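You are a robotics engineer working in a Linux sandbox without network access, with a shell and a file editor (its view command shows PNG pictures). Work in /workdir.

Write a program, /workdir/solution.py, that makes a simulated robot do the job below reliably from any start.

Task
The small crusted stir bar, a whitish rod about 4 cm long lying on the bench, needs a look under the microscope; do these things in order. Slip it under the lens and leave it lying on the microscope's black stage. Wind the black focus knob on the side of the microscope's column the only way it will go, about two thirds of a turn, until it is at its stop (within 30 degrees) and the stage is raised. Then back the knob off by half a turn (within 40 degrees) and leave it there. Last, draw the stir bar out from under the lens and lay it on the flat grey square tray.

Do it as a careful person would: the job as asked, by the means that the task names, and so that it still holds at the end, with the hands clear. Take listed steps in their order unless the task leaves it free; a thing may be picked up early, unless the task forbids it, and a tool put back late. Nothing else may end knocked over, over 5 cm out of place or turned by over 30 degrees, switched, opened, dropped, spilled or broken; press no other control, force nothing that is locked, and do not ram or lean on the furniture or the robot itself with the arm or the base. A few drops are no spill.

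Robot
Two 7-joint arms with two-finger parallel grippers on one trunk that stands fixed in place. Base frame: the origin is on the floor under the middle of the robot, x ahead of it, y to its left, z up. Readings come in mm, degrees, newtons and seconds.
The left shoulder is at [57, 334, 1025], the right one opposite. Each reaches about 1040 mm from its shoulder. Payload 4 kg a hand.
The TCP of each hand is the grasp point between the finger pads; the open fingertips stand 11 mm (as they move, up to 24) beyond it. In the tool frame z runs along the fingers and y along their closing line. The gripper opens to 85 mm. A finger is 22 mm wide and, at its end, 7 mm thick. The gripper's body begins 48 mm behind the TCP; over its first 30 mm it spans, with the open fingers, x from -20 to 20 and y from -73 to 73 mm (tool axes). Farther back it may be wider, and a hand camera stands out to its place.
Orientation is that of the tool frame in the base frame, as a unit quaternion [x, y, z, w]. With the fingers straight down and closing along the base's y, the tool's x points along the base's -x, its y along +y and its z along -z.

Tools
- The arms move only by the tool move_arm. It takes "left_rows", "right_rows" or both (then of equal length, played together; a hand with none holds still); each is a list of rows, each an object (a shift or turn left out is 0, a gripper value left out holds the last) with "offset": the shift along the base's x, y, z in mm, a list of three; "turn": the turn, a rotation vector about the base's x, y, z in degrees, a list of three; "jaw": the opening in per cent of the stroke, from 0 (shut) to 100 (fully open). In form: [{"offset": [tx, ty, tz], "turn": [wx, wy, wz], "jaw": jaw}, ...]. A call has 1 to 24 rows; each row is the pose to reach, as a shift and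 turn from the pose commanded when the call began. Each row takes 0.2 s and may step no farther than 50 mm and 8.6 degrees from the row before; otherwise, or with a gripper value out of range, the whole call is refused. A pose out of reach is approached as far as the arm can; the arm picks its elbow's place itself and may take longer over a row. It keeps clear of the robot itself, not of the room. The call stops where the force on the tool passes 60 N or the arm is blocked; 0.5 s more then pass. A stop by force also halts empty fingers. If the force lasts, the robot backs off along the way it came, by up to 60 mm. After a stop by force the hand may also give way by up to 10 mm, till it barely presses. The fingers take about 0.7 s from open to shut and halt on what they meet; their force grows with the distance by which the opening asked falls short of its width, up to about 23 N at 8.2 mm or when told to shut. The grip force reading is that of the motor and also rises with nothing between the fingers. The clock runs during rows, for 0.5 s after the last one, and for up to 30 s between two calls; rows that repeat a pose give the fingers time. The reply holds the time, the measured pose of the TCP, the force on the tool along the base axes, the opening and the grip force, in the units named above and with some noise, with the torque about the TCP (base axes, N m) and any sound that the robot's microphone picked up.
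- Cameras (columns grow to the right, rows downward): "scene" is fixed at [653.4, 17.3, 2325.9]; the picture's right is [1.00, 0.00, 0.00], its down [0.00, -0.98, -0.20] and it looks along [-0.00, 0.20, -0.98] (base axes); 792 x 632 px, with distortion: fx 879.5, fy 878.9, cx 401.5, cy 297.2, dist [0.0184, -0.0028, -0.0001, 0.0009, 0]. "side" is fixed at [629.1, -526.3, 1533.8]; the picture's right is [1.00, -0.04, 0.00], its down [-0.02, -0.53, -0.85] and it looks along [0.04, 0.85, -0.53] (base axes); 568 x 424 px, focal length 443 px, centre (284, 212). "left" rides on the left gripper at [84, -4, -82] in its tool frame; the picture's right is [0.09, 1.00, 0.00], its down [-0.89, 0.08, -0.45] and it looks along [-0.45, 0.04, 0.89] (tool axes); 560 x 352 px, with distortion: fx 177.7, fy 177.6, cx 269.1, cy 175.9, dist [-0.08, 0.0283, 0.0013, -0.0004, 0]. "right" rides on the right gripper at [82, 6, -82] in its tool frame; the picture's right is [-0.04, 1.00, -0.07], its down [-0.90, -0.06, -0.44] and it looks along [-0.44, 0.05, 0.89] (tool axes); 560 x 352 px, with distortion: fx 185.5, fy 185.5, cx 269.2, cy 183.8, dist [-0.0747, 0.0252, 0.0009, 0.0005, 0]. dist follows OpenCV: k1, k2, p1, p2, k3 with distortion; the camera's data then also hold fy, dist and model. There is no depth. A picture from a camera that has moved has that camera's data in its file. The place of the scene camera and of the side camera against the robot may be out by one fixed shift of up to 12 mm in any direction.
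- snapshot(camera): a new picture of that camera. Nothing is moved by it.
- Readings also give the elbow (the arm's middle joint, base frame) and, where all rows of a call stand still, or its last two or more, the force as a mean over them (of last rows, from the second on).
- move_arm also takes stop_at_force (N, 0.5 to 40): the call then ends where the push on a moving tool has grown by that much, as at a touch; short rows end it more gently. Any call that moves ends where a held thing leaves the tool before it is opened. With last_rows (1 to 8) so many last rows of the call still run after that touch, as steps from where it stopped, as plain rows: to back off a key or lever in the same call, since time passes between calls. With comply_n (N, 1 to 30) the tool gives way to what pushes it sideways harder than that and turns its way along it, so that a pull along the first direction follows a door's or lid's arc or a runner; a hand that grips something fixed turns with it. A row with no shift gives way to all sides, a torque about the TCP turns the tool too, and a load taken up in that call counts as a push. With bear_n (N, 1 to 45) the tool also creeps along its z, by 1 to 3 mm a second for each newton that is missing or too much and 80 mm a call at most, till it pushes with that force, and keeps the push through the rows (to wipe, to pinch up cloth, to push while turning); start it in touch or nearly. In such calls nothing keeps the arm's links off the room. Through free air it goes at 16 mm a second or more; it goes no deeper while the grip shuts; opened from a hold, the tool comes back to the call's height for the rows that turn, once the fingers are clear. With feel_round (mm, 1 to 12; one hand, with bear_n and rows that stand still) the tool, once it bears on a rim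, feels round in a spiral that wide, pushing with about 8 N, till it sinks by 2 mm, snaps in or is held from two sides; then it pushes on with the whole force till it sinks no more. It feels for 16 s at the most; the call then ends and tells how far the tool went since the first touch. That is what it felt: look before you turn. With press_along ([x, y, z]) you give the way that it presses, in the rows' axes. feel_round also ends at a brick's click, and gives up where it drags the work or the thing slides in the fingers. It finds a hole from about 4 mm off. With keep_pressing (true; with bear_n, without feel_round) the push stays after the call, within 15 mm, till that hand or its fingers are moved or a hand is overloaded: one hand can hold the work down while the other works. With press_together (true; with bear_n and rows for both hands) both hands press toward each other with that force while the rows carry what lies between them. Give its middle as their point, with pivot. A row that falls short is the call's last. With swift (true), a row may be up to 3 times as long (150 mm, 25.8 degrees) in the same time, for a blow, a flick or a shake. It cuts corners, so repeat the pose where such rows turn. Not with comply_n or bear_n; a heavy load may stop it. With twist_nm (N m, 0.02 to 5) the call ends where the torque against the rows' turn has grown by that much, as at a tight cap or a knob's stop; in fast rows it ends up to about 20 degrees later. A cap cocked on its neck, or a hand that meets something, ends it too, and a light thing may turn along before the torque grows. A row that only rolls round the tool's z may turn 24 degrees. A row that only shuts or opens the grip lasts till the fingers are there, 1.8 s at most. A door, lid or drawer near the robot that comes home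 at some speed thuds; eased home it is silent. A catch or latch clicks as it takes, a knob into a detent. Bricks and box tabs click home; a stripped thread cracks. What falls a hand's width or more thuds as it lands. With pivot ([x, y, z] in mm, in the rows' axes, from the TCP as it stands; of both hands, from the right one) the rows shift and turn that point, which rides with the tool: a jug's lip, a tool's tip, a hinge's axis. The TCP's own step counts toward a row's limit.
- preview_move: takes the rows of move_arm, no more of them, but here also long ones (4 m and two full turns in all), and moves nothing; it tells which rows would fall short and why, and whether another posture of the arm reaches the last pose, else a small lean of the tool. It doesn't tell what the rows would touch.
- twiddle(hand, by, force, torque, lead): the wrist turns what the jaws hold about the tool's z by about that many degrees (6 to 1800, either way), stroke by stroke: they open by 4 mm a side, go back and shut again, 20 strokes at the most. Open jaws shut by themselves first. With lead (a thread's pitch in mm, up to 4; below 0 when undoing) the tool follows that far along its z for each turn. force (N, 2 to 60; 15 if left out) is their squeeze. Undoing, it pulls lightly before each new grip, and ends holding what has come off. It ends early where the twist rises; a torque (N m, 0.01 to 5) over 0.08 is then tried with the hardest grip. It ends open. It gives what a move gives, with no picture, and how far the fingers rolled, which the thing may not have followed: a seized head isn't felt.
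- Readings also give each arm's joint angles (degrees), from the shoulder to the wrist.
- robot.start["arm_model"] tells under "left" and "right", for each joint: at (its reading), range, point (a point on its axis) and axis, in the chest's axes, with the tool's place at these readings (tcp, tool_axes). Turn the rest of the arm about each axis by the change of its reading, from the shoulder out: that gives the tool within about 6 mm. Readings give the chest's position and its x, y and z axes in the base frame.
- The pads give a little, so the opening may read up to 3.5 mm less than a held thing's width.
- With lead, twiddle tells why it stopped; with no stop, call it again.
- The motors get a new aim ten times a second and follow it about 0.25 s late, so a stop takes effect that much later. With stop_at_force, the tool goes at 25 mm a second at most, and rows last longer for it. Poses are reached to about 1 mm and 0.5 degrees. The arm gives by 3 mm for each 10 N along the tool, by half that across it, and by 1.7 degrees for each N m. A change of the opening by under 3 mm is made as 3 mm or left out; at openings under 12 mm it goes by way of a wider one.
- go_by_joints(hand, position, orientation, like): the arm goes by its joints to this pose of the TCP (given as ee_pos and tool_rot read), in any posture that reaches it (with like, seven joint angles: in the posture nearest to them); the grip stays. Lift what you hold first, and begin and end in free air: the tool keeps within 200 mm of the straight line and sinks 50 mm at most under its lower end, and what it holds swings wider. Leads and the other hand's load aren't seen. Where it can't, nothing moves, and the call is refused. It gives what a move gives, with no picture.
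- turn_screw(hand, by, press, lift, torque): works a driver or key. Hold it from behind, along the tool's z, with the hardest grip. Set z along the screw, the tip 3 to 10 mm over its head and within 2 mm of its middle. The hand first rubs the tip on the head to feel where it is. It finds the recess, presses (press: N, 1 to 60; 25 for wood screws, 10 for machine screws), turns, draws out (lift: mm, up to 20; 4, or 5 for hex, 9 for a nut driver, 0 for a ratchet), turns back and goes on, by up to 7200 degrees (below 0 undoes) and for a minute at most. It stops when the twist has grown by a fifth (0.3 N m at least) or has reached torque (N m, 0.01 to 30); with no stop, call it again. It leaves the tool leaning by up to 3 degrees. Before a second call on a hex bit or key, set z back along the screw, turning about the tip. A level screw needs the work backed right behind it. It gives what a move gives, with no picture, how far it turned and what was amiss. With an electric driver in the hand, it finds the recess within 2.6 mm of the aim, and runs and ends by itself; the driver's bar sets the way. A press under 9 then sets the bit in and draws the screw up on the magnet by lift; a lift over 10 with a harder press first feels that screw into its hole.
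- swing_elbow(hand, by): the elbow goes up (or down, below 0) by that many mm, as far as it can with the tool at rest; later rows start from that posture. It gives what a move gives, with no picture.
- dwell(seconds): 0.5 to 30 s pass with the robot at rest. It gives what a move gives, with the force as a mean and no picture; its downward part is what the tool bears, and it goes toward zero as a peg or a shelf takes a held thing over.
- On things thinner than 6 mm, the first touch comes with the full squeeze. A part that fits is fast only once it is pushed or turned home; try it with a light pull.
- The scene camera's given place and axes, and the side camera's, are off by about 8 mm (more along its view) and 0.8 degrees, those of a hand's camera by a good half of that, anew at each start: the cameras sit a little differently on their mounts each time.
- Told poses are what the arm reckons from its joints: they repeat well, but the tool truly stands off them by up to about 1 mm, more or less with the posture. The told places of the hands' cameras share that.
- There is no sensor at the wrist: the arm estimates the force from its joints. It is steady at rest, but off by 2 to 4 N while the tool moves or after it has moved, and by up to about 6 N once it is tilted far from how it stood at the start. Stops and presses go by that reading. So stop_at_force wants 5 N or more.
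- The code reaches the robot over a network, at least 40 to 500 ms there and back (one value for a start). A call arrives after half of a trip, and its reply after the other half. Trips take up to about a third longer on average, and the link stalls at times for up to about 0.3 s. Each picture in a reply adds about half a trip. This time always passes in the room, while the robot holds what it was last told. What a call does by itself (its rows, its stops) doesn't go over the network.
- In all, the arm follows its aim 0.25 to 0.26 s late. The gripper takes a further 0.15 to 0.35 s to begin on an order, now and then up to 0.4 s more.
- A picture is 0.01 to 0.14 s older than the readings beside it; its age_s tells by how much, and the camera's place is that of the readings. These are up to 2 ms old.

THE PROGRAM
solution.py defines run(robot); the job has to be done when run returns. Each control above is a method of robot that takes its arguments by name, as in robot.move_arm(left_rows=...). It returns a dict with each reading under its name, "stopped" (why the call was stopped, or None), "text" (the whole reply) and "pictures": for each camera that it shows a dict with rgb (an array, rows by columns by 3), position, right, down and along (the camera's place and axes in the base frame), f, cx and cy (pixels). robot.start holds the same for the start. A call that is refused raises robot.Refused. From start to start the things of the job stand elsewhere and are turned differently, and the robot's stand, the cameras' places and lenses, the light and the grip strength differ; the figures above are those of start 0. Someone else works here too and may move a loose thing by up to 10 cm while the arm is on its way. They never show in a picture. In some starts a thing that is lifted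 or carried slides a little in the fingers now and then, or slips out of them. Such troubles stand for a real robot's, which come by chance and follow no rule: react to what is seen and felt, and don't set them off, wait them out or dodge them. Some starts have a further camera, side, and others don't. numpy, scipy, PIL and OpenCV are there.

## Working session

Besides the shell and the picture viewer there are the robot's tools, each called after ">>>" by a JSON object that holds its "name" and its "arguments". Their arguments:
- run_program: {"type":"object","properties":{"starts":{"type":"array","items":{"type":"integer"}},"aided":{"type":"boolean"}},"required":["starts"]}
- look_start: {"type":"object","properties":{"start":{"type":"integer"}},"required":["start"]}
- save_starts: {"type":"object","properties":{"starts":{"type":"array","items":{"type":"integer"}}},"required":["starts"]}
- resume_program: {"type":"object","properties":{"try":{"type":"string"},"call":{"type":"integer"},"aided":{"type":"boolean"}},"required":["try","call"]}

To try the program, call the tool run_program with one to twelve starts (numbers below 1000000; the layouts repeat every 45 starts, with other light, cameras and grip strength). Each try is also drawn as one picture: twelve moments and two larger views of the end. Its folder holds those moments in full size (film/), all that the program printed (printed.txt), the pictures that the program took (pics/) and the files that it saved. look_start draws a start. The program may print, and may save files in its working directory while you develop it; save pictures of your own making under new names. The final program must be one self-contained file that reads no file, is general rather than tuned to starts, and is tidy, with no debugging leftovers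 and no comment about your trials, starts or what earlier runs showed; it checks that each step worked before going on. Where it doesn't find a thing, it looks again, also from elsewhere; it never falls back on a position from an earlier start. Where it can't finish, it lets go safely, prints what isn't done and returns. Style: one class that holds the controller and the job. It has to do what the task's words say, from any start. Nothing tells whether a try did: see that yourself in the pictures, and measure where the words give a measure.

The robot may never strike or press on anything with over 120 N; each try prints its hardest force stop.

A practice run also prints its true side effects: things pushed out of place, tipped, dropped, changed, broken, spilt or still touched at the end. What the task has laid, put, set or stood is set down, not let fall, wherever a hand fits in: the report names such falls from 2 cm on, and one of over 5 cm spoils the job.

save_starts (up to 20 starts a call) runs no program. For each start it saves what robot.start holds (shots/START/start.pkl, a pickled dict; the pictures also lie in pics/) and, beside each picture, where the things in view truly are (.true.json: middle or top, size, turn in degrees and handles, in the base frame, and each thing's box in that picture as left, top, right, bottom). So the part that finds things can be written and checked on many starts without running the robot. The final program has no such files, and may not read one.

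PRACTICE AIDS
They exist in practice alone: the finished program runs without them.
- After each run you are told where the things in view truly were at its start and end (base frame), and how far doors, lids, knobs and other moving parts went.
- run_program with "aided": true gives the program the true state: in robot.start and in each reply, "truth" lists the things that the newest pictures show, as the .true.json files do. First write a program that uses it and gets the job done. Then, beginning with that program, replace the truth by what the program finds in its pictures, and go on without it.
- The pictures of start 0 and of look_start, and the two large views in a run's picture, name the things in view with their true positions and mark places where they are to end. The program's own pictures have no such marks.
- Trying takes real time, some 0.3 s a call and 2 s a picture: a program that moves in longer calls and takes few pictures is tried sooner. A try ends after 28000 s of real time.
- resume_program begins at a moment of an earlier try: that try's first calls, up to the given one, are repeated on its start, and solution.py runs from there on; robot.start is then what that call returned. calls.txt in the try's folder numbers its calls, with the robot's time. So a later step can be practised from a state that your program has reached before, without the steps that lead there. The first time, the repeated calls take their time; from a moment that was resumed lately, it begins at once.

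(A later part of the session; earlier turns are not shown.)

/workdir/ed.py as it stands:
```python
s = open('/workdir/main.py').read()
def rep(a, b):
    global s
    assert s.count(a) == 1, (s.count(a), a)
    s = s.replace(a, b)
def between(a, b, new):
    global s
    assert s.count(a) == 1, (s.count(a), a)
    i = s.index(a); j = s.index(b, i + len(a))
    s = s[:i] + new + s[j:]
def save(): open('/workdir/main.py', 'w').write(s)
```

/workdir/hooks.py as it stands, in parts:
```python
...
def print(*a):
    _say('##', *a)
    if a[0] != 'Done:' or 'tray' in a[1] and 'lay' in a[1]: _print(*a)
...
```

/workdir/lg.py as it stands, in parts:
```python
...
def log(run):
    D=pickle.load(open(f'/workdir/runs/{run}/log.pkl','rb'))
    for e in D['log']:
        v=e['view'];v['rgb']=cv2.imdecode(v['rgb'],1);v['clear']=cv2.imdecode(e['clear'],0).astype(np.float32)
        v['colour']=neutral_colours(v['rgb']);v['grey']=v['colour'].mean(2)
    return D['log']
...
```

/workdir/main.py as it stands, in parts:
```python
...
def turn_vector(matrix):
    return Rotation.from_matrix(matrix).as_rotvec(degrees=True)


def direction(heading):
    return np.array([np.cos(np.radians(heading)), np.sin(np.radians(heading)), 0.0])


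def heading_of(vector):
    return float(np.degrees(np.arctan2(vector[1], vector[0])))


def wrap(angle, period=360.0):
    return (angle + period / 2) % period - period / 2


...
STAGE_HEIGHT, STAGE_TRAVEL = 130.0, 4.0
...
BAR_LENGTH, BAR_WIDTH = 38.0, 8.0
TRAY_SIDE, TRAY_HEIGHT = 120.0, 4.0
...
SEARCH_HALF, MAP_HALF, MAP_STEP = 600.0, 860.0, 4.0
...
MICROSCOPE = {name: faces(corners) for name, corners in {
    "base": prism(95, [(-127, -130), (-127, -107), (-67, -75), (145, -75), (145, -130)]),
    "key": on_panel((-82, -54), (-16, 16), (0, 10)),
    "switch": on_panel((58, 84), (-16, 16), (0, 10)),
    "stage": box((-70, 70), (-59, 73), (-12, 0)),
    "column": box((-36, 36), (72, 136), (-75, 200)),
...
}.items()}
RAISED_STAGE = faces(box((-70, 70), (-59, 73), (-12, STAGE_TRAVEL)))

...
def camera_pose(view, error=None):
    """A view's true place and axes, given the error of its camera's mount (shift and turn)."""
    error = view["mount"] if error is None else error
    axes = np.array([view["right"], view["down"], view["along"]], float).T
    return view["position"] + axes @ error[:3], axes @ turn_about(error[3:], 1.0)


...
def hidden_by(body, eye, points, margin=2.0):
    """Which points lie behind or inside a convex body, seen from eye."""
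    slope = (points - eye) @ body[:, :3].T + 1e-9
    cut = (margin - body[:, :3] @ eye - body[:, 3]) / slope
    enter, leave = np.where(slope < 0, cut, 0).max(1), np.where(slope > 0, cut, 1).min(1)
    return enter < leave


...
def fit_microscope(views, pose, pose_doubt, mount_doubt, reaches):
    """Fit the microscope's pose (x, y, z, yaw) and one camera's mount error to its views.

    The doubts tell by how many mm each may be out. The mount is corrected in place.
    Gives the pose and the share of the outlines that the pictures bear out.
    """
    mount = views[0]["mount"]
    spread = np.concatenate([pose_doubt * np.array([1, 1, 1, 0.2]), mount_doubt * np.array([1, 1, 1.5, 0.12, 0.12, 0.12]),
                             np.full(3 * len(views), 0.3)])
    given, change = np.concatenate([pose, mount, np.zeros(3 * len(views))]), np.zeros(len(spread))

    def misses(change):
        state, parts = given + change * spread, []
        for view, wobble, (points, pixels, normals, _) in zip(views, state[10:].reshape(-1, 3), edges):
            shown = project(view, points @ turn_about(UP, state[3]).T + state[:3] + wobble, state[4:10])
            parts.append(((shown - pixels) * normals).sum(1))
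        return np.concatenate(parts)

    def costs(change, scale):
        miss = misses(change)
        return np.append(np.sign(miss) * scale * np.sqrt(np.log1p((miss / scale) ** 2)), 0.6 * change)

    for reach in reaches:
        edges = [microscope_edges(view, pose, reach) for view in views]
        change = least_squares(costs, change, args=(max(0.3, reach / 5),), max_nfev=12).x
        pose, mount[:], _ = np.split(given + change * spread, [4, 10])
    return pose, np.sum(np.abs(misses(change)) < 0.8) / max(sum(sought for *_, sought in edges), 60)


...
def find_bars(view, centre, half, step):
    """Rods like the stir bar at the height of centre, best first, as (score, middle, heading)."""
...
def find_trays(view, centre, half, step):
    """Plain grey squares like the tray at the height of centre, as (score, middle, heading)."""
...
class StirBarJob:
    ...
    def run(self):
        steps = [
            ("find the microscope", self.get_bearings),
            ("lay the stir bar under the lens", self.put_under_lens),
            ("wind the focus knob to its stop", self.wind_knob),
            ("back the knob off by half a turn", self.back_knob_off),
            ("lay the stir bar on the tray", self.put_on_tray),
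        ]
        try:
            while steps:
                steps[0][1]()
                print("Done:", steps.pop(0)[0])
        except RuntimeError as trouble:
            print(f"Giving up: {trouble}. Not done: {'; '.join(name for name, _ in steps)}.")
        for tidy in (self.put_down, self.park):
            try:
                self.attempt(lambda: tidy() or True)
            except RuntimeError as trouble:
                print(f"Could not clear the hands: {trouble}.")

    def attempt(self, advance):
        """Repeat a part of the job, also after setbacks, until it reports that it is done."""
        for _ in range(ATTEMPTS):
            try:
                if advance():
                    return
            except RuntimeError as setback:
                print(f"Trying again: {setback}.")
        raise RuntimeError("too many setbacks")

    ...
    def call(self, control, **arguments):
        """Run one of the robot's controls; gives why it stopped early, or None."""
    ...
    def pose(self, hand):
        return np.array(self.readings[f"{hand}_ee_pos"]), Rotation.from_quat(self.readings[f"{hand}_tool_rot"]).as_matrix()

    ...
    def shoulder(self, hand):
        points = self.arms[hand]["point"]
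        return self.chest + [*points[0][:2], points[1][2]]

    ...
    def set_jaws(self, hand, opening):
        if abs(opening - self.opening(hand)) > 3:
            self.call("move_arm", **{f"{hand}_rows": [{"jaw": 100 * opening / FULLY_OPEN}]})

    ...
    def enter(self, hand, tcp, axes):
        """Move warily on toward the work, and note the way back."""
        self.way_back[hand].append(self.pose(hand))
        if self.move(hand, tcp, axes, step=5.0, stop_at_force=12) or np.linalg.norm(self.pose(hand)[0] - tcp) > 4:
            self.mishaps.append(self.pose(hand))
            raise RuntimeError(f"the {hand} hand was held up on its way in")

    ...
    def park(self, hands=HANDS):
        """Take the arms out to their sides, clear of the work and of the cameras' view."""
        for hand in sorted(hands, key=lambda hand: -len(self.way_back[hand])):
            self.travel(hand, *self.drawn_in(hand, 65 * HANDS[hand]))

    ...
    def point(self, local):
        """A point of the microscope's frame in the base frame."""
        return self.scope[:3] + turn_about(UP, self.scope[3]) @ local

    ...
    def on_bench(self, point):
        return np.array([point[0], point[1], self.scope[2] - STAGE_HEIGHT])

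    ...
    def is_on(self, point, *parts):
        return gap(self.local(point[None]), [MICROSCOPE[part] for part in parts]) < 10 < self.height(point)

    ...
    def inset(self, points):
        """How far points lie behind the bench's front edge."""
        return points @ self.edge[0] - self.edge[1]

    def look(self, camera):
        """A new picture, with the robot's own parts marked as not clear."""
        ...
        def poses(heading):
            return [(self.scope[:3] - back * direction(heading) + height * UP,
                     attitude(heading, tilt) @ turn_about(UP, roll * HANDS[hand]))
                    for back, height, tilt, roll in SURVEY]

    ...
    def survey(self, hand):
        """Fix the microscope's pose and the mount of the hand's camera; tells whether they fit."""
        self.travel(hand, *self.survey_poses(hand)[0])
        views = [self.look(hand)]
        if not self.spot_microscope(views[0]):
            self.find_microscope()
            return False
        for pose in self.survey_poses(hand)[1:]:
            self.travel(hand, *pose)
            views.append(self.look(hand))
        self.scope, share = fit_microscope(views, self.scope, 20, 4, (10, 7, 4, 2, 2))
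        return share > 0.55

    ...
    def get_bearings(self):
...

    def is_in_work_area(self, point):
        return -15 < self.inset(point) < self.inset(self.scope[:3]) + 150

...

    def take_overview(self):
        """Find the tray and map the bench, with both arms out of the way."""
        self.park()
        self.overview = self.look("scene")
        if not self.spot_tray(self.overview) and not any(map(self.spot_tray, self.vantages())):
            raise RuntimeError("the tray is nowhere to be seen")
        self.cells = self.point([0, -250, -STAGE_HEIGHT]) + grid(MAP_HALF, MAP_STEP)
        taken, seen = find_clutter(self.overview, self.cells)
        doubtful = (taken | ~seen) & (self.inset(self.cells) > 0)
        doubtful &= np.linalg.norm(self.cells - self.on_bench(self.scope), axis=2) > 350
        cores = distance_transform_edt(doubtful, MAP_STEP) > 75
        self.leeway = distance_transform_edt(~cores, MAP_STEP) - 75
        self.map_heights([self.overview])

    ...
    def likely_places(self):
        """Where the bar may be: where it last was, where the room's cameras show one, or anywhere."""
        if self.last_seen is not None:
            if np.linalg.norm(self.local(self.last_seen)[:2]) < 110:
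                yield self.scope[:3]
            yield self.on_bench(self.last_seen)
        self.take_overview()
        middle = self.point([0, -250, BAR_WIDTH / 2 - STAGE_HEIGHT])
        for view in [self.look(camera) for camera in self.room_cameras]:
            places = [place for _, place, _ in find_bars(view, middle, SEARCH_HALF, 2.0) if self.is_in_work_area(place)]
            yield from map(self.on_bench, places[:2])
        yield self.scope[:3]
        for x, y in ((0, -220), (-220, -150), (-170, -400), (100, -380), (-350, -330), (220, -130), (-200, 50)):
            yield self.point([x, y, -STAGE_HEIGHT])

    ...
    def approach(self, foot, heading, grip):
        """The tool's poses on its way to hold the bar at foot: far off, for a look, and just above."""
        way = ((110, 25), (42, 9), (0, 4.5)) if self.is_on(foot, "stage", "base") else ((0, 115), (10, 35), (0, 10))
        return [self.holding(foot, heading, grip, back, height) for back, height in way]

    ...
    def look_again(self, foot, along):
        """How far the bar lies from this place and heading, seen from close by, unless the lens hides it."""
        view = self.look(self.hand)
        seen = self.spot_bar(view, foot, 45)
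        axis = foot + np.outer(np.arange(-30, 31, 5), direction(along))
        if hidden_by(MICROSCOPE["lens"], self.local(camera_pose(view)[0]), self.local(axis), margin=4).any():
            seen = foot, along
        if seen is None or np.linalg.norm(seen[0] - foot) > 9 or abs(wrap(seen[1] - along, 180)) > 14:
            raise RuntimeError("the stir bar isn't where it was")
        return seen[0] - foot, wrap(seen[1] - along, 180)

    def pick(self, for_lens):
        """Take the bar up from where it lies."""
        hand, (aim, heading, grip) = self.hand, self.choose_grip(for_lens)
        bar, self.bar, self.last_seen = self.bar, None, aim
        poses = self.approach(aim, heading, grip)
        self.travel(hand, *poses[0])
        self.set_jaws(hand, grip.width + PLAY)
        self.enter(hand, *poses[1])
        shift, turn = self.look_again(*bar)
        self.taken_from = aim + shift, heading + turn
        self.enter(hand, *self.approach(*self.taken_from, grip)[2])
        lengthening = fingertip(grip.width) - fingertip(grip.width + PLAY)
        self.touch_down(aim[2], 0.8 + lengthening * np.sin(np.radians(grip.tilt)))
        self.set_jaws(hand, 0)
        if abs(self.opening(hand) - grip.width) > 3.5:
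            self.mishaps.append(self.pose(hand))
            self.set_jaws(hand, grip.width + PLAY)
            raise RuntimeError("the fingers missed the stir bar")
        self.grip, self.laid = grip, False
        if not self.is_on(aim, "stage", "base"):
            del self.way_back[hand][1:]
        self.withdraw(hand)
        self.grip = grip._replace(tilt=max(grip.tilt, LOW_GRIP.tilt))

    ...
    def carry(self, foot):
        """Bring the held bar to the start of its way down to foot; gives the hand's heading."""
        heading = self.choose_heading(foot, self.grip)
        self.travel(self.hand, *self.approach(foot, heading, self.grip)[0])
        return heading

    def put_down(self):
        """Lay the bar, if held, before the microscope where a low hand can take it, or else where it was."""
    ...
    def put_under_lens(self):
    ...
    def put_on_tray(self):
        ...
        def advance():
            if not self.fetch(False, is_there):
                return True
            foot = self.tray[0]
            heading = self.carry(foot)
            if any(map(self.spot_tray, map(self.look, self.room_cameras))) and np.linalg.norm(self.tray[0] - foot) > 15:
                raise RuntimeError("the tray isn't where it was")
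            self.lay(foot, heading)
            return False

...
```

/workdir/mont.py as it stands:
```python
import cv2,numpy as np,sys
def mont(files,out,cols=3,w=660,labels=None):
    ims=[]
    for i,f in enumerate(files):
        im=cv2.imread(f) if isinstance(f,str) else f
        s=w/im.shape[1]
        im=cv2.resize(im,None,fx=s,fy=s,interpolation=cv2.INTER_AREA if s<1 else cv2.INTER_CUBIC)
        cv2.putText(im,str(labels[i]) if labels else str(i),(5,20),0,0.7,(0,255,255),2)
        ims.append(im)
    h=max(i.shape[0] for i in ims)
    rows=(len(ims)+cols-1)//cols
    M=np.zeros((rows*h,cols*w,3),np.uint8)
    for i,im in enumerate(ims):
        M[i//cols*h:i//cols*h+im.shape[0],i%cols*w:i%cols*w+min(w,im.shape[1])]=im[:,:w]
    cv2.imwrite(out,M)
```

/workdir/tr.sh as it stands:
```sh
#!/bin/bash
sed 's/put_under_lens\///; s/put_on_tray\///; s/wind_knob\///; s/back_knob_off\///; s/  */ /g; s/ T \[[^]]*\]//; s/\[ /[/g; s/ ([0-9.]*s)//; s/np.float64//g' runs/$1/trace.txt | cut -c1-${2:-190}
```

View /workdir/runs/011_start123/film.png

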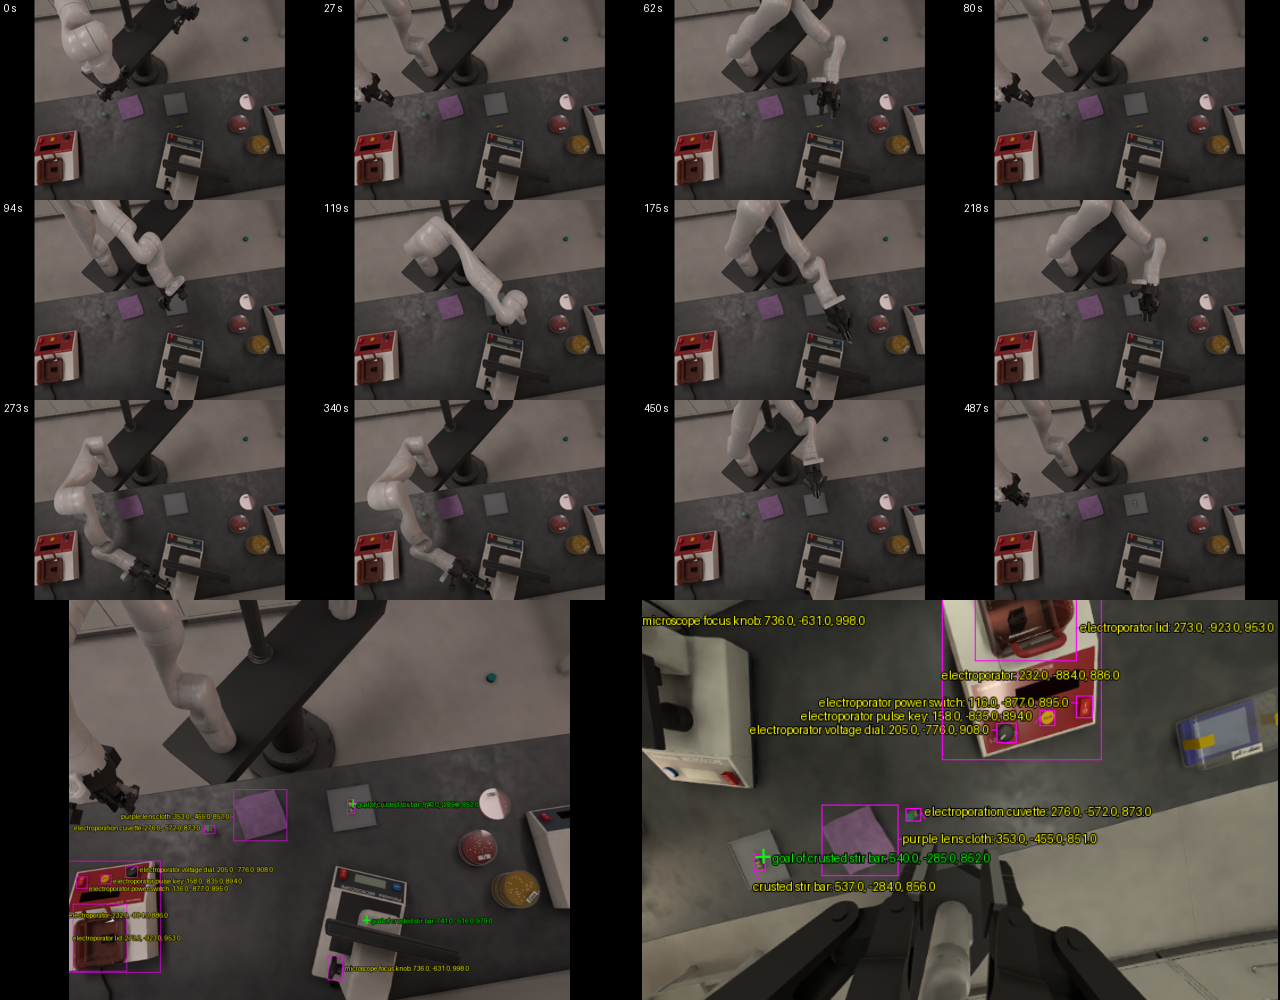

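```bash
cd /workdir && python3 - <<'E'
from lg import *
for run in ('011_start123','011_start97'):
    L=log(run); prev=None
    for i,e in enumerate(L):
        t=e['truth']; cur=(t['crusted stir bar']['centre'],t['crusted stir bar']['yaw'],round(t['microscope focus knob'].get('now')/50),t.get('microscope stage carriage',{}).get('now') and 1,len(t))
        if cur!=prev: print(run,i,e['cam'],e['tag'][-25:],round(e['t']),cur)
        prev=cur
E
```

```text
011_start123 0 scene /find_microscope/vantages 27 ([629.0, -375.0, 852.0], 49.0, 0, -0.0, 14)
011_start123 1 right get_bearings/survey 45 ([629.0, -375.0, 852.0], 49.0, 0, -0.0, 18)
011_start123 2 right get_bearings/survey 50 ([629.0, -375.0, 852.0], 49.0, 0, -0.0, 20)
011_start123 14 right t_under_lens/put_down/lay 140 ([703.0, -280.0, 852.0], 5.0, 0, -0.0, 20)
011_start123 16 right der_lens/check_microscope 180 ([678.0, -424.0, 1007.0], -55.0, 0, -0.0, 20)
011_start123 17 right put_under_lens/lay 196 ([741.0, -514.0, 982.0], -55.0, 0, -0.0, 20)
011_start123 22 right ach_knob/check_microscope 246 ([741.0, -514.0, 982.0], -55.0, 0, -0.0, 21)
011_start123 45 scene put_on_tray/take_overview 406 ([741.0, -514.0, 984.0], -55.0, 1, 1, 21)
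011_start123 48 scene put_on_tray 450 ([537.0, -284.0, 969.0], -40.0, 1, 1, 21)
011_start123 49 right put_on_tray/lay 466 ([537.0, -284.0, 856.0], -40.0, 1, 1, 21)
011_start97 0 scene /find_microscope/vantages 29 ([854.0, -256.0, 856.0], 55.0, 0, -0.0, 13)
011_start97 1 right get_bearings/survey 49 ([854.0, -256.0, 856.0], 55.0, 0, -0.0, 16)
011_start97 2 right get_bearings/survey 56 ([854.0, -256.0, 856.0], 55.0, 0, -0.0, 18)
011_start97 5 scene get_bearings 87 ([854.0, -256.0, 856.0], 55.0, 0, -0.0, 19)
011_start97 14 right t_under_lens/put_down/lay 159 ([744.0, -288.0, 856.0], 29.0, 0, -0.0, 19)
011_start97 16 right der_lens/check_microscope 211 ([652.0, -424.0, 1010.0], -44.0, 0, -0.0, 19)
011_start97 17 right put_under_lens/lay 230 ([730.0, -501.0, 986.0], -44.0, 0, -0.0, 19)
011_start97 22 right ach_knob/check_microscope 289 ([730.0, -501.0, 986.0], -44.0, 0, -0.0, 20)
011_start97 23 right ind_knob/stroke/read_knob 301 ([730.0, -501.0, 986.0], -44.0, 0, -0.0, 22)
011_start97 24 right ind_knob/stroke/read_knob 311 ([730.0, -501.0, 987.0], -44.0, 1, 1, 22)
011_start97 26 right ind_knob/stroke/read_knob 326 ([730.0, -501.0, 988.0], -44.0, 2, 1, 22)
011_start97 28 right ind_knob/stroke/read_knob 342 ([730.0, -501.0, 989.0], -44.0, 3, 1, 22)
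011_start97 30 right ind_knob/stroke/read_knob 357 ([730.0, -501.0, 989.0], -44.0, 4, 1, 22)
011_start97 32 right ind_knob/stroke/read_knob 372 ([730.0, -501.0, 990.0], -44.0, 4, 1, 22)
011_start97 34 right ind_knob/stroke/read_knob 385 ([730.0, -501.0, 990.0], -44.0, 5, 1, 22)
011_start97 38 right knob_off/stroke/read_knob 411 ([730.0, -501.0, 990.0], -44.0, 4, 1, 22)
011_start97 40 right knob_off/stroke/read_knob 426 ([730.0, -501.0, 989.0], -44.0, 3, 1, 22)
011_start97 42 right knob_off/stroke/read_knob 442 ([730.0, -501.0, 988.0], -44.0, 2, 1, 22)
011_start97 44 right knob_off/stroke/read_knob 457 ([730.0, -501.0, 987.0], -44.0, 1, 1, 22)
011_start97 49 right t_on_tray/pick/look_again 516 ([751.0, -523.0, 987.0], -44.0, 1, 1, 22)
011_start97 52 scene put_on_tray 570 ([554.0, -344.0, 974.0], -47.0, 1, 1, 22)
011_start97 54 right put_on_tray/lay 589 ([553.0, -343.0, 860.0], -47.0, 1, 1, 22)
```

```bash
cd /workdir && for r in 97 109; do ./tr.sh 011_start$r 175 | sed -n '/Done: back/,/Done: lay the stir bar on/p' | grep -v -E "park|find_trays|fit_micro" | sed 's/ q \[.*ez [0-9]*//' | head -42; echo; done
```

```text
## Done: back the knob off by half a turn
 look 47 scene take_overview
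 map_heights None
 choose_heading -49.30254231058681
 489.7 r find_bar/inspect_stage/travel/go [372.7 -464.3 1154.2] F [0.9 0.6 0.8] w 61.9 dq 1 
 492.6 r find_bar/inspect_stage/travel/go [382.4 -222.7 1155.1] F [0.3 1. 1.1] w 61.9 dq 2 
 496.1 r find_bar/inspect_stage/travel/go [564.3 -68.2 1174.9] F [0.9 0.9 2.3] w 61.9 dq 0 
 499.6 r find_bar/inspect_stage/travel/go [719.6 -169.7 1154.4] F [0.6 2.1 2.5] w 61.9 dq 1 
 503.0 r find_bar/inspect_stage/travel/go [646.3 -402.6 1029. ] F [1.1 2. 1.4] w 61.9 dq 2 
 504.8 r find_bar/inspect_stage/set_jaws [646.4 -402.4 1029. ] F [1.2 2.2 1.4] w 85.1 
 look 48 right find_bar/inspect_stage/check_microscope
 find_bars [(1.17, [731.7, -502.0, 987.1], 135)]
 choose_grip [array([731.7, -502. , 983.1]), 315.3051720097377, Grip(width=8.0, tilt=28, short=4)]
 509.1 r pick/travel/go [639. -410.4 1029.9] F [-0.4 2.2 1.7] w 85.1 dq 2 
 511.1 r pick/set_jaws [639.3 -410.2 1029.2] F [0.4 1.7 2.3] w 23.6 
 514.9 r pick/enter/move [687.1 -458.8 1013.7] F [0.2 2.4 1.6] w 23.6 
 look 49 right pick/look_again
 find_bars []
 520.0 r pick/enter/move [716.9 -487.7 1008.4] F [-0.9 2.8 1.6] w 23.6 
 523.7 r pick/touch_down/move [716.8 -487.3 1004.3] F [0. 0.9 3.3] w 23.6 stopped in row 13 (right hand): the force on the tool changed by as
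 524.9 r pick/touch_down/move [716.6 -487.1 1004.7] F [0.2 1.3 2.6] w 23.6 
 526.5 r pick/set_jaws [717.4 -487.9 1005. ] F [0.4 2. 0.7] w 0.0 
 528.5 r pick/set_jaws [717.4 -487.8 1005. ] F [0.5 2. 0.7] w 23.9 
## Trying again: the fingers missed the stir bar.
 choose_heading -59.30254231058681
 529.9 r find_bar/inspect_stage/travel/withdraw/move [716.4 -486.7 1008.4] F [-0.3 2.6 1.3] w 23.9 
 532.1 r find_bar/inspect_stage/travel/withdraw/move [686.8 -458.9 1013.9] F [1.1 1.7 1.1] w 23.9 
 535.0 r find_bar/inspect_stage/travel/withdraw/move [640.2 -410. 1028.6] F [0.1 1.1 1.2] w 23.9 
 537.1 r find_bar/inspect_stage/travel/go [664.6 -388.7 1029. ] F [0.3 2. 1.9] w 23.9 dq 1 
 539.1 r find_bar/inspect_stage/set_jaws [664.7 -389.1 1029.1] F [0.6 1.4 1. ] w 85.1 
 look 50 right find_bar/inspect_stage/check_microscope
 find_bars [(1.15, [751.1, -522.4, 987.1], 137)]
 choose_grip [array([750.3, -523.1, 983.1]), 308.9378681766272, Grip(width=8.0, tilt=15, short=4)]
 544.4 r pick/travel/go [665.3 -418.6 1025.5] F [1. 2.5 0.7] w 85.1 dq 2 
 546.4 r pick/set_jaws [665.3 -418.5 1025.4] F [1.1 2.5 0.8] w 23.9 
 550.2 r pick/enter/move [708.3 -470.9 1008.4] F [0.4 2. 1.2] w 23.9 
 look 51 right pick/look_again
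 find_bars [(0.79, [745.6, -517.1, 987.1], 134)]
 555.2 r pick/enter/move [734.8 -504.1 1004.7] F [-0.4 1.7 2.2] w 23.9 
 559.0 r pick/touch_down/move [735. -503.8 999.9] F [1. 0.9 4.2] w 23.9 stopped in row 14 (right hand): the force on the tool changed by as m
 560.2 r pick/touch_down/move [734.9 -503.9 1000.1] F [0.1 2.3 3.6] w 23.9 
 561.8 r pick/set_jaws [735. -503.7 1000.1] F [0.7 2.2 2.3] w 8.4 

## Done: back the knob off by half a turn
 look 45 scene take_overview
 map_heights None
 choose_heading -25.33765598675726
 383.6 l find_bar/inspect_stage/travel/go [369.7 469.7 1154.2] F [0.5 0.6 -2.5] w 26.0 dq 2 
 386.2 l find_bar/inspect_stage/travel/go [386.6 234.9 1154.7] F [-0.2 -0.8 -2. ] w 26.0 dq 1 
 389.4 l find_bar/inspect_stage/travel/go [649.4 209.6 1097.5] F [2. -0.2 -6.2] w 26.0 dq 1 
 392.6 l find_bar/inspect_stage/travel/go [773.9 77.7 1017.6] F [1.6 -0.8 -5.3] w 26.0 dq 1 
 394.3 l find_bar/inspect_stage/set_jaws [773.6 77.5 1018.6] F [1.7 0.1 -2.6] w 85.2 
 look 46 left find_bar/inspect_stage/check_microscope
 find_bars [(1.17, [891.6, 19.9, 976.4], 155)]
 choose_grip [array([891.6, 19.9, 972.4]), 334.67026666498526, Grip(width=8.0, tilt=28, short=4)]
 398.1 l pick/set_jaws [773.7 77.5 1018.6] F [1.7 0.1 -2.5] w 24.4 
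 401.8 l pick/enter/move [835.3 46.5 1002.5] F [3.1 1.9 -4.5] w 24.4 
 look 47 left pick/look_again
 find_bars [(1.08, [915.6, -25.3, 976.4], 154)]
 405.9 l pick/enter/move [873.5 28.7 997.7] F [3.4 0.5 -3.5] w 24.4 
 409.6 l pick/touch_down/move [873.5 28.6 993.2] F [2.2 -2. -3.4] w 24.4 stopped in row 15 (left hand): the force on the tool changed by as 
 410.5 l pick/touch_down/move [873.6 28.4 993.4] F [1.6 0. -3.3] w 24.4 
 412.0 l pick/set_jaws [873.6 28.5 993.5] F [1.6 -0.3 -3.9] w 0.0 
 413.3 l pick/set_jaws [873.5 28.9 993.8] F [2.4 -0.2 -5.4] w 24.0 
## Trying again: the fingers missed the stir bar.
 choose_heading -10.337655986757259
 414.3 l find_bar/inspect_stage/travel/withdraw/move [873.9 28.5 998.3] F [1.7 -0.1 -4.3] w 24.0 
 416.2 l find_bar/inspect_stage/travel/withdraw/move [834.1 46.5 1003.2] F [3.6 -0.3 -5.9] w 24.0 
 418.7 l find_bar/inspect_stage/travel/withdraw/move [773.9 77.4 1018. ] F [2.9 0.9 -3.6] w 24.0 
 422.0 l find_bar/inspect_stage/travel/go [781.8 53.4 1038.7] F [0.8 -2.7 -4.1] w 24.0 dq 0 
 425.1 l find_bar/inspect_stage/travel/go [763.4 44.8 1019. ] F [1.5 0.2 -6. ] w 24.0 dq 2 
 427.4 l find_bar/inspect_stage/set_jaws [763.4 45.2 1018.7] F [2.5 0. -3.9] w 85.2 
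 look 48 left find_bar/inspect_stage/check_microscope
 find_bars [(1.17, [915.9, -25.0, 976.4], 153), (0.55, [810.8, -20.4, 976.4], 156), (0.53, [868.1, -47.1, 976.4], 155)]
 choose_grip [array([916.7, -21.7, 972.4]), 357.3124107466222, Grip(width=8.0, tilt=15, short=4)]
 431.5 l pick/travel/go [781.9 -16.2 1013.9] F [3.9 -0.1 -6.4] w 85.2 dq 2 
 433.2 l pick/set_jaws [782.1 -15.7 1014. ] F [3.9 -0.1 -6.4] w 23.6 
 436.9 l pick/enter/move [849.9 -18.1 998.7] F [2.8 0.5 -5.1] w 23.6 
 look 49 left pick/look_again
 find_bars [(1.19, [915.9, -24.1, 976.4], 156), (0.64, [890.6, -65.9, 976.4], 165)]
 441.0 l pick/enter/move [892. -21.1 993.5] F [4.1 1. -5.5] w 23.6 
 444.4 l pick/touch_down/move [891.8 -21.4 989. ] F [3.8 0. -2.9] w 23.6 stopped in row 13 (left hand): the force on the tool changed by as m
 445.3 l pick/touch_down/move [891.8 -21.5 989. ] F [3.9 0.1 -3.2] w 23.6 
 446.6 l pick/set_jaws [891.9 -20.9 989.6] F [2. -0.5 -3.9] w 8.4 
 447.5 l pick/withdraw/move [891.9 -21.1 992.7] F [0.4 -1.2 -4.9] w 8.4 
```

```bash
cd /workdir && export OMP_NUM_THREADS=1 OPENBLAS_NUM_THREADS=1; python3 - <<'E'
from ed import *
between("    def is_in_work_area(self, point):", "    def take_overview(self):", '''    def is_in_the_open(self, view, point):
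        """Whether a point of the bench is in the work area, and not behind the microscope in this view."""
        eye, local = self.local(camera_pose(view)[0]), self.local(point[None])
        return (-15 < self.inset(point) < self.inset(self.scope[:3]) + 150
                and not any(hidden_by(body, eye, local, margin=-5)[0] for body in MICROSCOPE.values()))

    def spot_tray(self, view):
        """Take the tray's pose from one picture; tells whether it shows there."""
        before = self.point([0, -250, TRAY_HEIGHT - STAGE_HEIGHT])
        for _, middle, heading in find_trays(view, before, SEARCH_HALF, 3.0):
            if self.is_in_the_open(view, middle):
                self.tray = middle, heading
                return True
        return False

''')
rep("if self.is_in_work_area(place)]", "if self.is_in_the_open(view, place)]")
between("        axis = foot + np.outer(np.arange(-30, 31, 5)", "        if seen is None or np.linalg.norm(seen[0] - foot) > 9", '''        axis = self.local(foot + np.outer(range(-15, 16, 5), direction(along)))
        if hidden_by(MICROSCOPE["lens"], self.local(camera_pose(view)[0]), axis, margin=0).any():
            if seen is None or np.linalg.norm(seen[0] - foot) < BAR_LENGTH / 2:
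                seen = foot, along
''')
between("            foot = self.tray[0]\n", "            return False\n\n        self.bar = None", '''            self.lay(self.tray[0], self.carry(self.tray[0]))
''')
save()
E
cat > x1.py <<'E'
def EXPERIMENT(job):
    rng = np.random.default_rng(int(abs(job.pose('left')[0][0]) * 10))
    drops = list(rng.permutation([-4., 15., 33.]) + rng.uniform(-8, 8, 3))
    lay0 = job.lay
    def lay(foot, heading):
        if drops and job.is_on(foot, 'stage'):
            p, A = job.pose(job.hand); d = drops.pop()
            job.enter(job.hand, p + d * direction(heading), A)
            g, job.grip = job.grip, None
            job.set_jaws(job.hand, g.width + 8); job.call('dwell', seconds=2); job.look(job.hand); job.look('scene')
            print('drop', round(d - 110), job.local(np.array(_TRUTH['crusted stir bar']['centre'])), round(wrap(_TRUTH['crusted stir bar']['yaw'] - job.scope[3] - 90, 180)))
            job.grip = g; job.set_jaws(job.hand, 0)
        lay0(foot, heading)
    job.lay = lay
    job.get_bearings()
    try: job.put_under_lens()
    except RuntimeError as e: print('gave up', e)
E
cat main.py hooks.py x1.py > solution.py
```

```text
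(no output)
```

>>> {"name": "run_program", "arguments": {"starts": [3,34,43], "aided": true}}

```text
start 3: the program ran to its end; ended at 286 s after 165 calls; force stops 0; side effects: crusted bar was dropped, not set down; picture: runs/012_start3/film.png
truly, at the start (base frame, mm): crusted stir bar middle [868.0, 198.0, 847.0], turned -6.0 degrees; microscope stage top [913.0, -16.0, 973.0], turned -118.0 degrees; microscope focus knob middle [980.0, -111.0, 993.0], turned to -0.0 degrees (shut 0.0, open 240.0); slide tray top [586.0, -31.0, 847.0], turned -20.0 degrees; purple lens cloth middle [569.0, -207.0, 846.0], its own corners [[512.0, -273.0, 848.0], [630.0, -262.0, 846.0], [625.0, -144.0, 847.0], [507.0, -155.0, 846.0]], 100% lying open; electroporation cuvette middle [539.0, -380.0, 867.0], turned -112.0 degrees; slide tray middle [586.0, -31.0, 846.0], turned -20.0 degrees
truly, at the end (base frame, mm): crusted stir bar middle [913.0, -16.0, 977.0], turned 153.0 degrees; microscope stage top [913.0, -16.0, 973.0], turned -118.0 degrees; microscope focus knob middle [980.0, -111.0, 993.0], turned to -0.0 degrees (shut 0.0, open 240.0); slide tray top [586.0, -31.0, 847.0], turned -20.0 degrees; microscope stage carriage middle [925.0, -23.0, 962.0], slid to -0.0 (shut 0.0, open 4.0); microscope capture key middle [852.0, 93.0, 878.0], slid to -0.0 (shut 0.0, open 2.0); microscope power switch middle [786.0, -31.0, 879.0], turned to -10.0 degrees (shut -10.0, open 10.0); microscope middle [922.0, -21.0, 1073.0], turned -118.0 degrees; slide tray middle [586.0, -31.0, 846.0], turned -20.0 degrees; agar plate middle [968.0, 284.0, 912.0], turned 167.0 degrees; microscope plug middle [1100.0, -81.0, 993.0], turned -96.0 degrees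; agar plate middle [969.0, 286.0, 897.0], turned 130.0 degrees; agar plate middle [970.0, 284.0, 881.0], turned 93.0 degrees; agar plate middle [967.0, 286.0, 866.0], turned 56.0 degrees; agar plate middle [851.0, 345.0, 881.0], turned 87.0 degrees; agar plate middle [969.0, 284.0, 850.0], turned 19.0 degrees
truly, parts that move: microscope focus knob turns from 0 (shut) to 240 (open) degrees: -0 at the start, -0 to -0 on the way, -0 at the end; electroporator voltage dial turns from 0 (shut) to 240 (open) degrees: 0 at the start, 0 to 0 on the way, 0 at the end; electroporator pulse key slides from 0 (shut) to 2 (open) mm: -0 at the start, -0 to -0 on the way, -0 at the end; colony counter power switch turns from -10 (shut) to 10 (open) degrees: -10 at the start, -10 to -10 on the way, -10 at the end; microscope capture key slides from 0 (shut) to 2 (open) mm: -0 at the start, -0 to -0 on the way, -0 at the end; microscope power switch turns from -10 (shut) to 10 (open) degrees: -10 at the start, -10 to -10 on the way, -10 at the end; microscope stage carriage slides from 0 (shut) to 4 (open) mm: -0 at the start, -0 to -0 on the way, -0 at the end
drop -102 [  11.5 -183.1 -125.7] -17
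Trying again: the stir bar slipped out of the fingers.
drop -78 [  -0.2 -178.  -125.7] 25
Trying again: the stir bar slipped out of the fingers.
drop -107 [  -3.2 -189.6 -125.7] -31
Trying again: the stir bar slipped out of the fingers.

start 34: the program ran to its end; ended at 366 s after 204 calls; force stops 0; side effects: crusted bar was dropped, not set down; picture: runs/012_start34/film.png
truly, at the start (base frame, mm): crusted stir bar middle [674.0, -86.0, 855.0], turned -11.0 degrees; microscope stage top [876.0, -9.0, 981.0], turned -113.0 degrees; microscope focus knob middle [949.0, -98.0, 1001.0], turned to -0.0 degrees (shut 0.0, open 240.0); slide tray top [567.0, -57.0, 855.0], turned -18.0 degrees; purple lens cloth middle [547.0, -224.0, 854.0], its own corners [[495.0, -294.0, 857.0], [611.0, -275.0, 854.0], [598.0, -157.0, 856.0], [481.0, -177.0, 854.0]], 100% lying open; slide tray middle [567.0, -57.0, 854.0], turned -18.0 degrees; agar plate middle [535.0, 275.0, 859.0], turned -106.0 degrees; electroporation cuvette middle [530.0, -470.0, 876.0], turned -126.0 degrees
truly, at the end (base frame, mm): crusted stir bar middle [874.0, -9.0, 985.0], turned -22.0 degrees; microscope stage top [876.0, -9.0, 981.0], turned -113.0 degrees; microscope focus knob middle [949.0, -98.0, 1001.0], turned to -0.0 degrees (shut 0.0, open 240.0); slide tray top [567.0, -57.0, 855.0], turned -18.0 degrees; microscope stage carriage middle [888.0, -14.0, 970.0], slid to -0.0 (shut 0.0, open 4.0); microscope power switch middle [750.0, -33.0, 888.0], turned to -10.0 degrees (shut -10.0, open 10.0); microscope capture key middle [806.0, 95.0, 887.0], slid to -0.0 (shut 0.0, open 2.0); microscope middle [885.0, -13.0, 1081.0], turned -113.0 degrees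; slide tray middle [567.0, -57.0, 854.0], turned -18.0 degrees; microscope plug middle [1066.0, -60.0, 1001.0], turned -91.0 degrees; agar plate middle [751.0, 341.0, 890.0], turned 35.0 degrees; agar plate middle [751.0, 338.0, 874.0], turned -2.0 degrees; microscope cord middle [1037.0, -62.0, 883.0]; agar plate middle [751.0, 341.0, 859.0], turned -39.0 degrees; agar plate middle [535.0, 275.0, 859.0], turned -106.0 degrees; agar plate middle [882.0, 383.0, 921.0], turned 149.0 degrees
truly, parts that move: microscope focus knob turns from 0 (shut) to 240 (open) degrees: -0 at the start, -0 to -0 on the way, -0 at the end; colony counter power switch turns from -10 (shut) to 10 (open) degrees: -10 at the start, -10 to -10 on the way, -10 at the end; electroporator voltage dial turns from 0 (shut) to 240 (open) degrees: 0 at the start, 0 to 0 on the way, 0 at the end; electroporator pulse key slides from 0 (shut) to 2 (open) mm: -0 at the start, -0 to -0 on the way, -0 at the end; electroporator power switch turns from -10 (shut) to 10 (open) degrees: -10 at the start, -10 to -10 on the way, -10 at the end; microscope capture key slides from 0 (shut) to 2 (open) mm: -0 at the start, -0 to -0 on the way, -0 at the end; microscope power switch turns from -10 (shut) to 10 (open) degrees: -10 at the start, -10 to -10 on the way, -10 at the end; microscope stage carriage slides from 0 (shut) to 4 (open) mm: -0 at the start, -0 to -0 on the way, -0 at the end
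drop -99 [   1.1 -200.  -126.1] 10
Trying again: the stir bar slipped out of the fingers.
drop -75 [  30.5 -169.8 -126.1] -51
Trying again: the stir bar slipped out of the fingers.
drop -119 [  22.3 -389.3 -126.1] -29
Trying again: the stir bar slipped out of the fingers.

start 43: the program ran to its end; ended at 436 s after 233 calls; force stops 0; side effects: crusted bar was dropped, not set down; picture: runs/012_start43/film.png
truly, at the start (base frame, mm): crusted stir bar middle [694.0, 251.0, 852.0], turned -28.0 degrees; microscope stage top [907.0, 52.0, 978.0], turned -113.0 degrees; microscope focus knob middle [981.0, -37.0, 998.0], turned to -0.0 degrees (shut 0.0, open 240.0); slide tray top [683.0, 25.0, 852.0], turned -12.0 degrees; purple lens cloth middle [580.0, -167.0, 851.0], its own corners [[528.0, -237.0, 854.0], [645.0, -216.0, 851.0], [630.0, -99.0, 853.0], [514.0, -120.0, 851.0]], 100% lying open; electroporation cuvette middle [596.0, -305.0, 873.0], turned -54.0 degrees
truly, at the end (base frame, mm): crusted stir bar middle [905.0, 51.0, 982.0], turned -23.0 degrees; microscope stage top [907.0, 52.0, 978.0], turned -113.0 degrees; microscope focus knob middle [981.0, -37.0, 998.0], turned to -0.0 degrees (shut 0.0, open 240.0); slide tray top [683.0, 25.0, 852.0], turned -12.0 degrees; microscope stage carriage middle [919.0, 46.0, 968.0], slid to -0.0 (shut 0.0, open 4.0); microscope capture key middle [836.0, 155.0, 884.0], slid to -0.0 (shut 0.0, open 2.0); microscope power switch middle [781.0, 27.0, 885.0], turned to -10.0 degrees (shut -10.0, open 10.0); microscope middle [916.0, 48.0, 1078.0], turned -113.0 degrees; slide tray middle [683.0, 25.0, 851.0], turned -12.0 degrees; agar plate middle [906.0, 347.0, 887.0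], turned 119.0 degrees; agar plate middle [909.0, 347.0, 871.0], turned 82.0 degrees; agar plate middle [906.0, 347.0, 856.0], turned 45.0 degrees; microscope plug middle [1098.0, 2.0, 998.0], turned -91.0 degrees; microscope cord middle [1069.0, 0.0, 880.0]; purple lens cloth middle [580.0, -167.0, 851.0], its own corners [[528.0, -237.0, 854.0], [645.0, -216.0, 851.0], [630.0, -99.0, 853.0], [514.0, -120.0, 851.0]], 100% lying open; agar plate middle [697.0, 474.0, 856.0], turned -133.0 degrees
truly, parts that move: microscope focus knob turns from 0 (shut) to 240 (open) degrees: -0 at the start, -0 to -0 on the way, -0 at the end; electroporator voltage dial turns from 0 (shut) to 240 (open) degrees: 0 at the start, 0 to 0 on the way, 0 at the end; electroporator pulse key slides from 0 (shut) to 2 (open) mm: -0 at the start, -0 to -0 on the way, -0 at the end; microscope capture key slides from 0 (shut) to 2 (open) mm: -0 at the start, -0 to -0 on the way, -0 at the end; colony counter power switch turns from -10 (shut) to 10 (open) degrees: -10 at the start, -10 to -10 on the way, -10 at the end; microscope power switch turns from -10 (shut) to 10 (open) degrees: -10 at the start, -10 to -10 on the way, -10 at the end; microscope stage carriage slides from 0 (shut) to 4 (open) mm: -0 at the start, -0 to -0 on the way, -0 at the end; colony counter magnifier turns from 0 (shut) to 100 (open) degrees: 0 at the start, 0 to 0 on the way, 0 at the end
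drop -94 [  35.2 -247.7 -126.2] 80
Trying again: the stir bar slipped out of the fingers.
drop -109 [ -13.  -208.3 -126.2] 83
Trying again: the stir bar slipped out of the fingers.
drop -77 [  43.8 -232.1 -126.2] 22
Trying again: the stir bar slipped out of the fingers.
```

```bash
cd /workdir; awk 'length>120{print FILENAME": "FNR": "$0}' main.py
```

```text
main.py: 329:     spread = np.concatenate([pose_doubt * np.array([1, 1, 1, 0.2]), mount_doubt * np.array([1, 1, 1.5, 0.12, 0.12, 0.12]),
main.py: 562:         return np.array(self.readings[f"{hand}_ee_pos"]), Rotation.from_quat(self.readings[f"{hand}_tool_rot"]).as_matrix()
main.py: 609:         rows = [{"offset": (place - tcp).tolist(), "turn": turn_vector(turned @ axes.T).tolist()} for place, turned in poses]
main.py: 783:         return poses(min(front + np.linspace(0, wrap(heading_of(self.scope[:3] - self.shoulder(hand)) - front), 7), key=strain))
main.py: 917:             places = [place for _, place, _ in find_bars(view, middle, SEARCH_HALF, 2.0) if self.is_in_the_open(view, place)]
main.py: 948:         bodies = [body for name, body in MICROSCOPE.items() if name not in ("stage", "base") or not self.is_on(foot, name)]
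main.py: 954:         mishaps = sum(np.linalg.norm(tcp - foot) < 160 and axes[:, 2] @ poses[0][1][:, 2] > 0.98 for tcp, axes in self.mishaps)
```

```bash
cd /workdir && export OMP_NUM_THREADS=1 OPENBLAS_NUM_THREADS=1; python3 - <<'E'
from ed import *
between("    spread = np.concatenate([pose_doubt", "    given, change =", '''    spread = np.concatenate([pose_doubt * np.array([1, 1, 1, 0.2]),
                             mount_doubt * np.array([1, 1, 1.5, 0.12, 0.12, 0.12]), np.full(3 * len(views), 0.3)])
''')
rep('''        return np.array(self.readings[f"{hand}_ee_pos"]), Rotation.from_quat(self.readings[f"{hand}_tool_rot"]).as_matrix()
''', '''        """The tool's place and its axes, as the columns of a matrix."""
        axes = Rotation.from_quat(self.readings[f"{hand}_tool_rot"]).as_matrix()
        return np.array(self.readings[f"{hand}_ee_pos"]), axes
''')
rep('''turn_vector(turned @ axes.T).tolist()} for place, turned in poses]''', '''turn_vector(turned @ axes.T).tolist()}
                for place, turned in poses]''')
rep('''        return poses(min(front + np.linspace(0, wrap(heading_of(self.scope[:3] - self.shoulder(hand)) - front), 7), key=strain))
''', '''        to_arm = wrap(heading_of(self.scope[:3] - self.shoulder(hand)) - front)
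        return poses(min(front + np.linspace(0, to_arm, 7), key=strain))
''')
rep('''            places = [place for _, place, _ in find_bars(view, middle, SEARCH_HALF, 2.0) if self.is_in_the_open(view, place)]
            yield from map(self.on_bench, places[:2])
''', '''            bars = find_bars(view, middle, SEARCH_HALF, 2.0)
            yield from [self.on_bench(place) for _, place, _ in bars if self.is_in_the_open(view, place)][:2]
''')
rep('''        bodies = [body for name, body in MICROSCOPE.items() if name not in ("stage", "base") or not self.is_on(foot, name)]
''', '''        bodies = [body for name, body in MICROSCOPE.items() if not (name in SHELVES and self.is_on(foot, name))]
''')
rep('''for tcp, axes in self.mishaps)''', '''
                      for tcp, axes in self.mishaps)''')
rep("> 0.98 \n", "> 0.98\n")
rep('''RAISED_STAGE = ''', '''SHELVES = ("stage", "base")
RAISED_STAGE = ''')
import ed
ed.s = ed.s.replace('"stage", "base") else', '*SHELVES) else').replace('self.is_on(aim, "stage", "base")', 'self.is_on(aim, *SHELVES)')
between("        for tidy in (self.put_down, self.park):", "    def attempt(self, advance):", '''        try:
            self.attempt(self.clear_hands)
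        except RuntimeError as trouble:
            print(f"Giving up: {trouble}. Not done: take the hands clear.")

    def clear_hands(self):
        self.put_down()
        self.park()
        return True

''')
save()
E
grep -n "SHELVES" main.py; awk 'length>120{print FNR": "$0}' main.py; python3 mock.py 1 7; cat main.py hooks.py > solution.py; cp main.py v3.py
```

```text
132:SHELVES = ("stage", "base")
948:        way = ((110, 25), (42, 9), (0, 4.5)) if self.is_on(foot, *SHELVES) else ((0, 115), (10, 35), (0, 10))
957:        bodies = [body for name, body in MICROSCOPE.items() if not (name in SHELVES and self.is_on(foot, name))]
1054:        if not self.is_on(aim, *SHELVES):
1 l n62 f0 [106.  89. 118.] S89(0) lay[-100, -230](1) S28(0) det2 lay[0, 0](2) knob 16 [-16, 28] q[-100.   59.   15.] S28(2) lay[86, -319](0) 7s
7 r n63 f1 [124.  93. 113.] E28(0) det4 lay[0, 0](2) knob 16 [-16, 28] q[-121.   72.   59.] S15(1) det51 lay[94, -224](0) 9s
```

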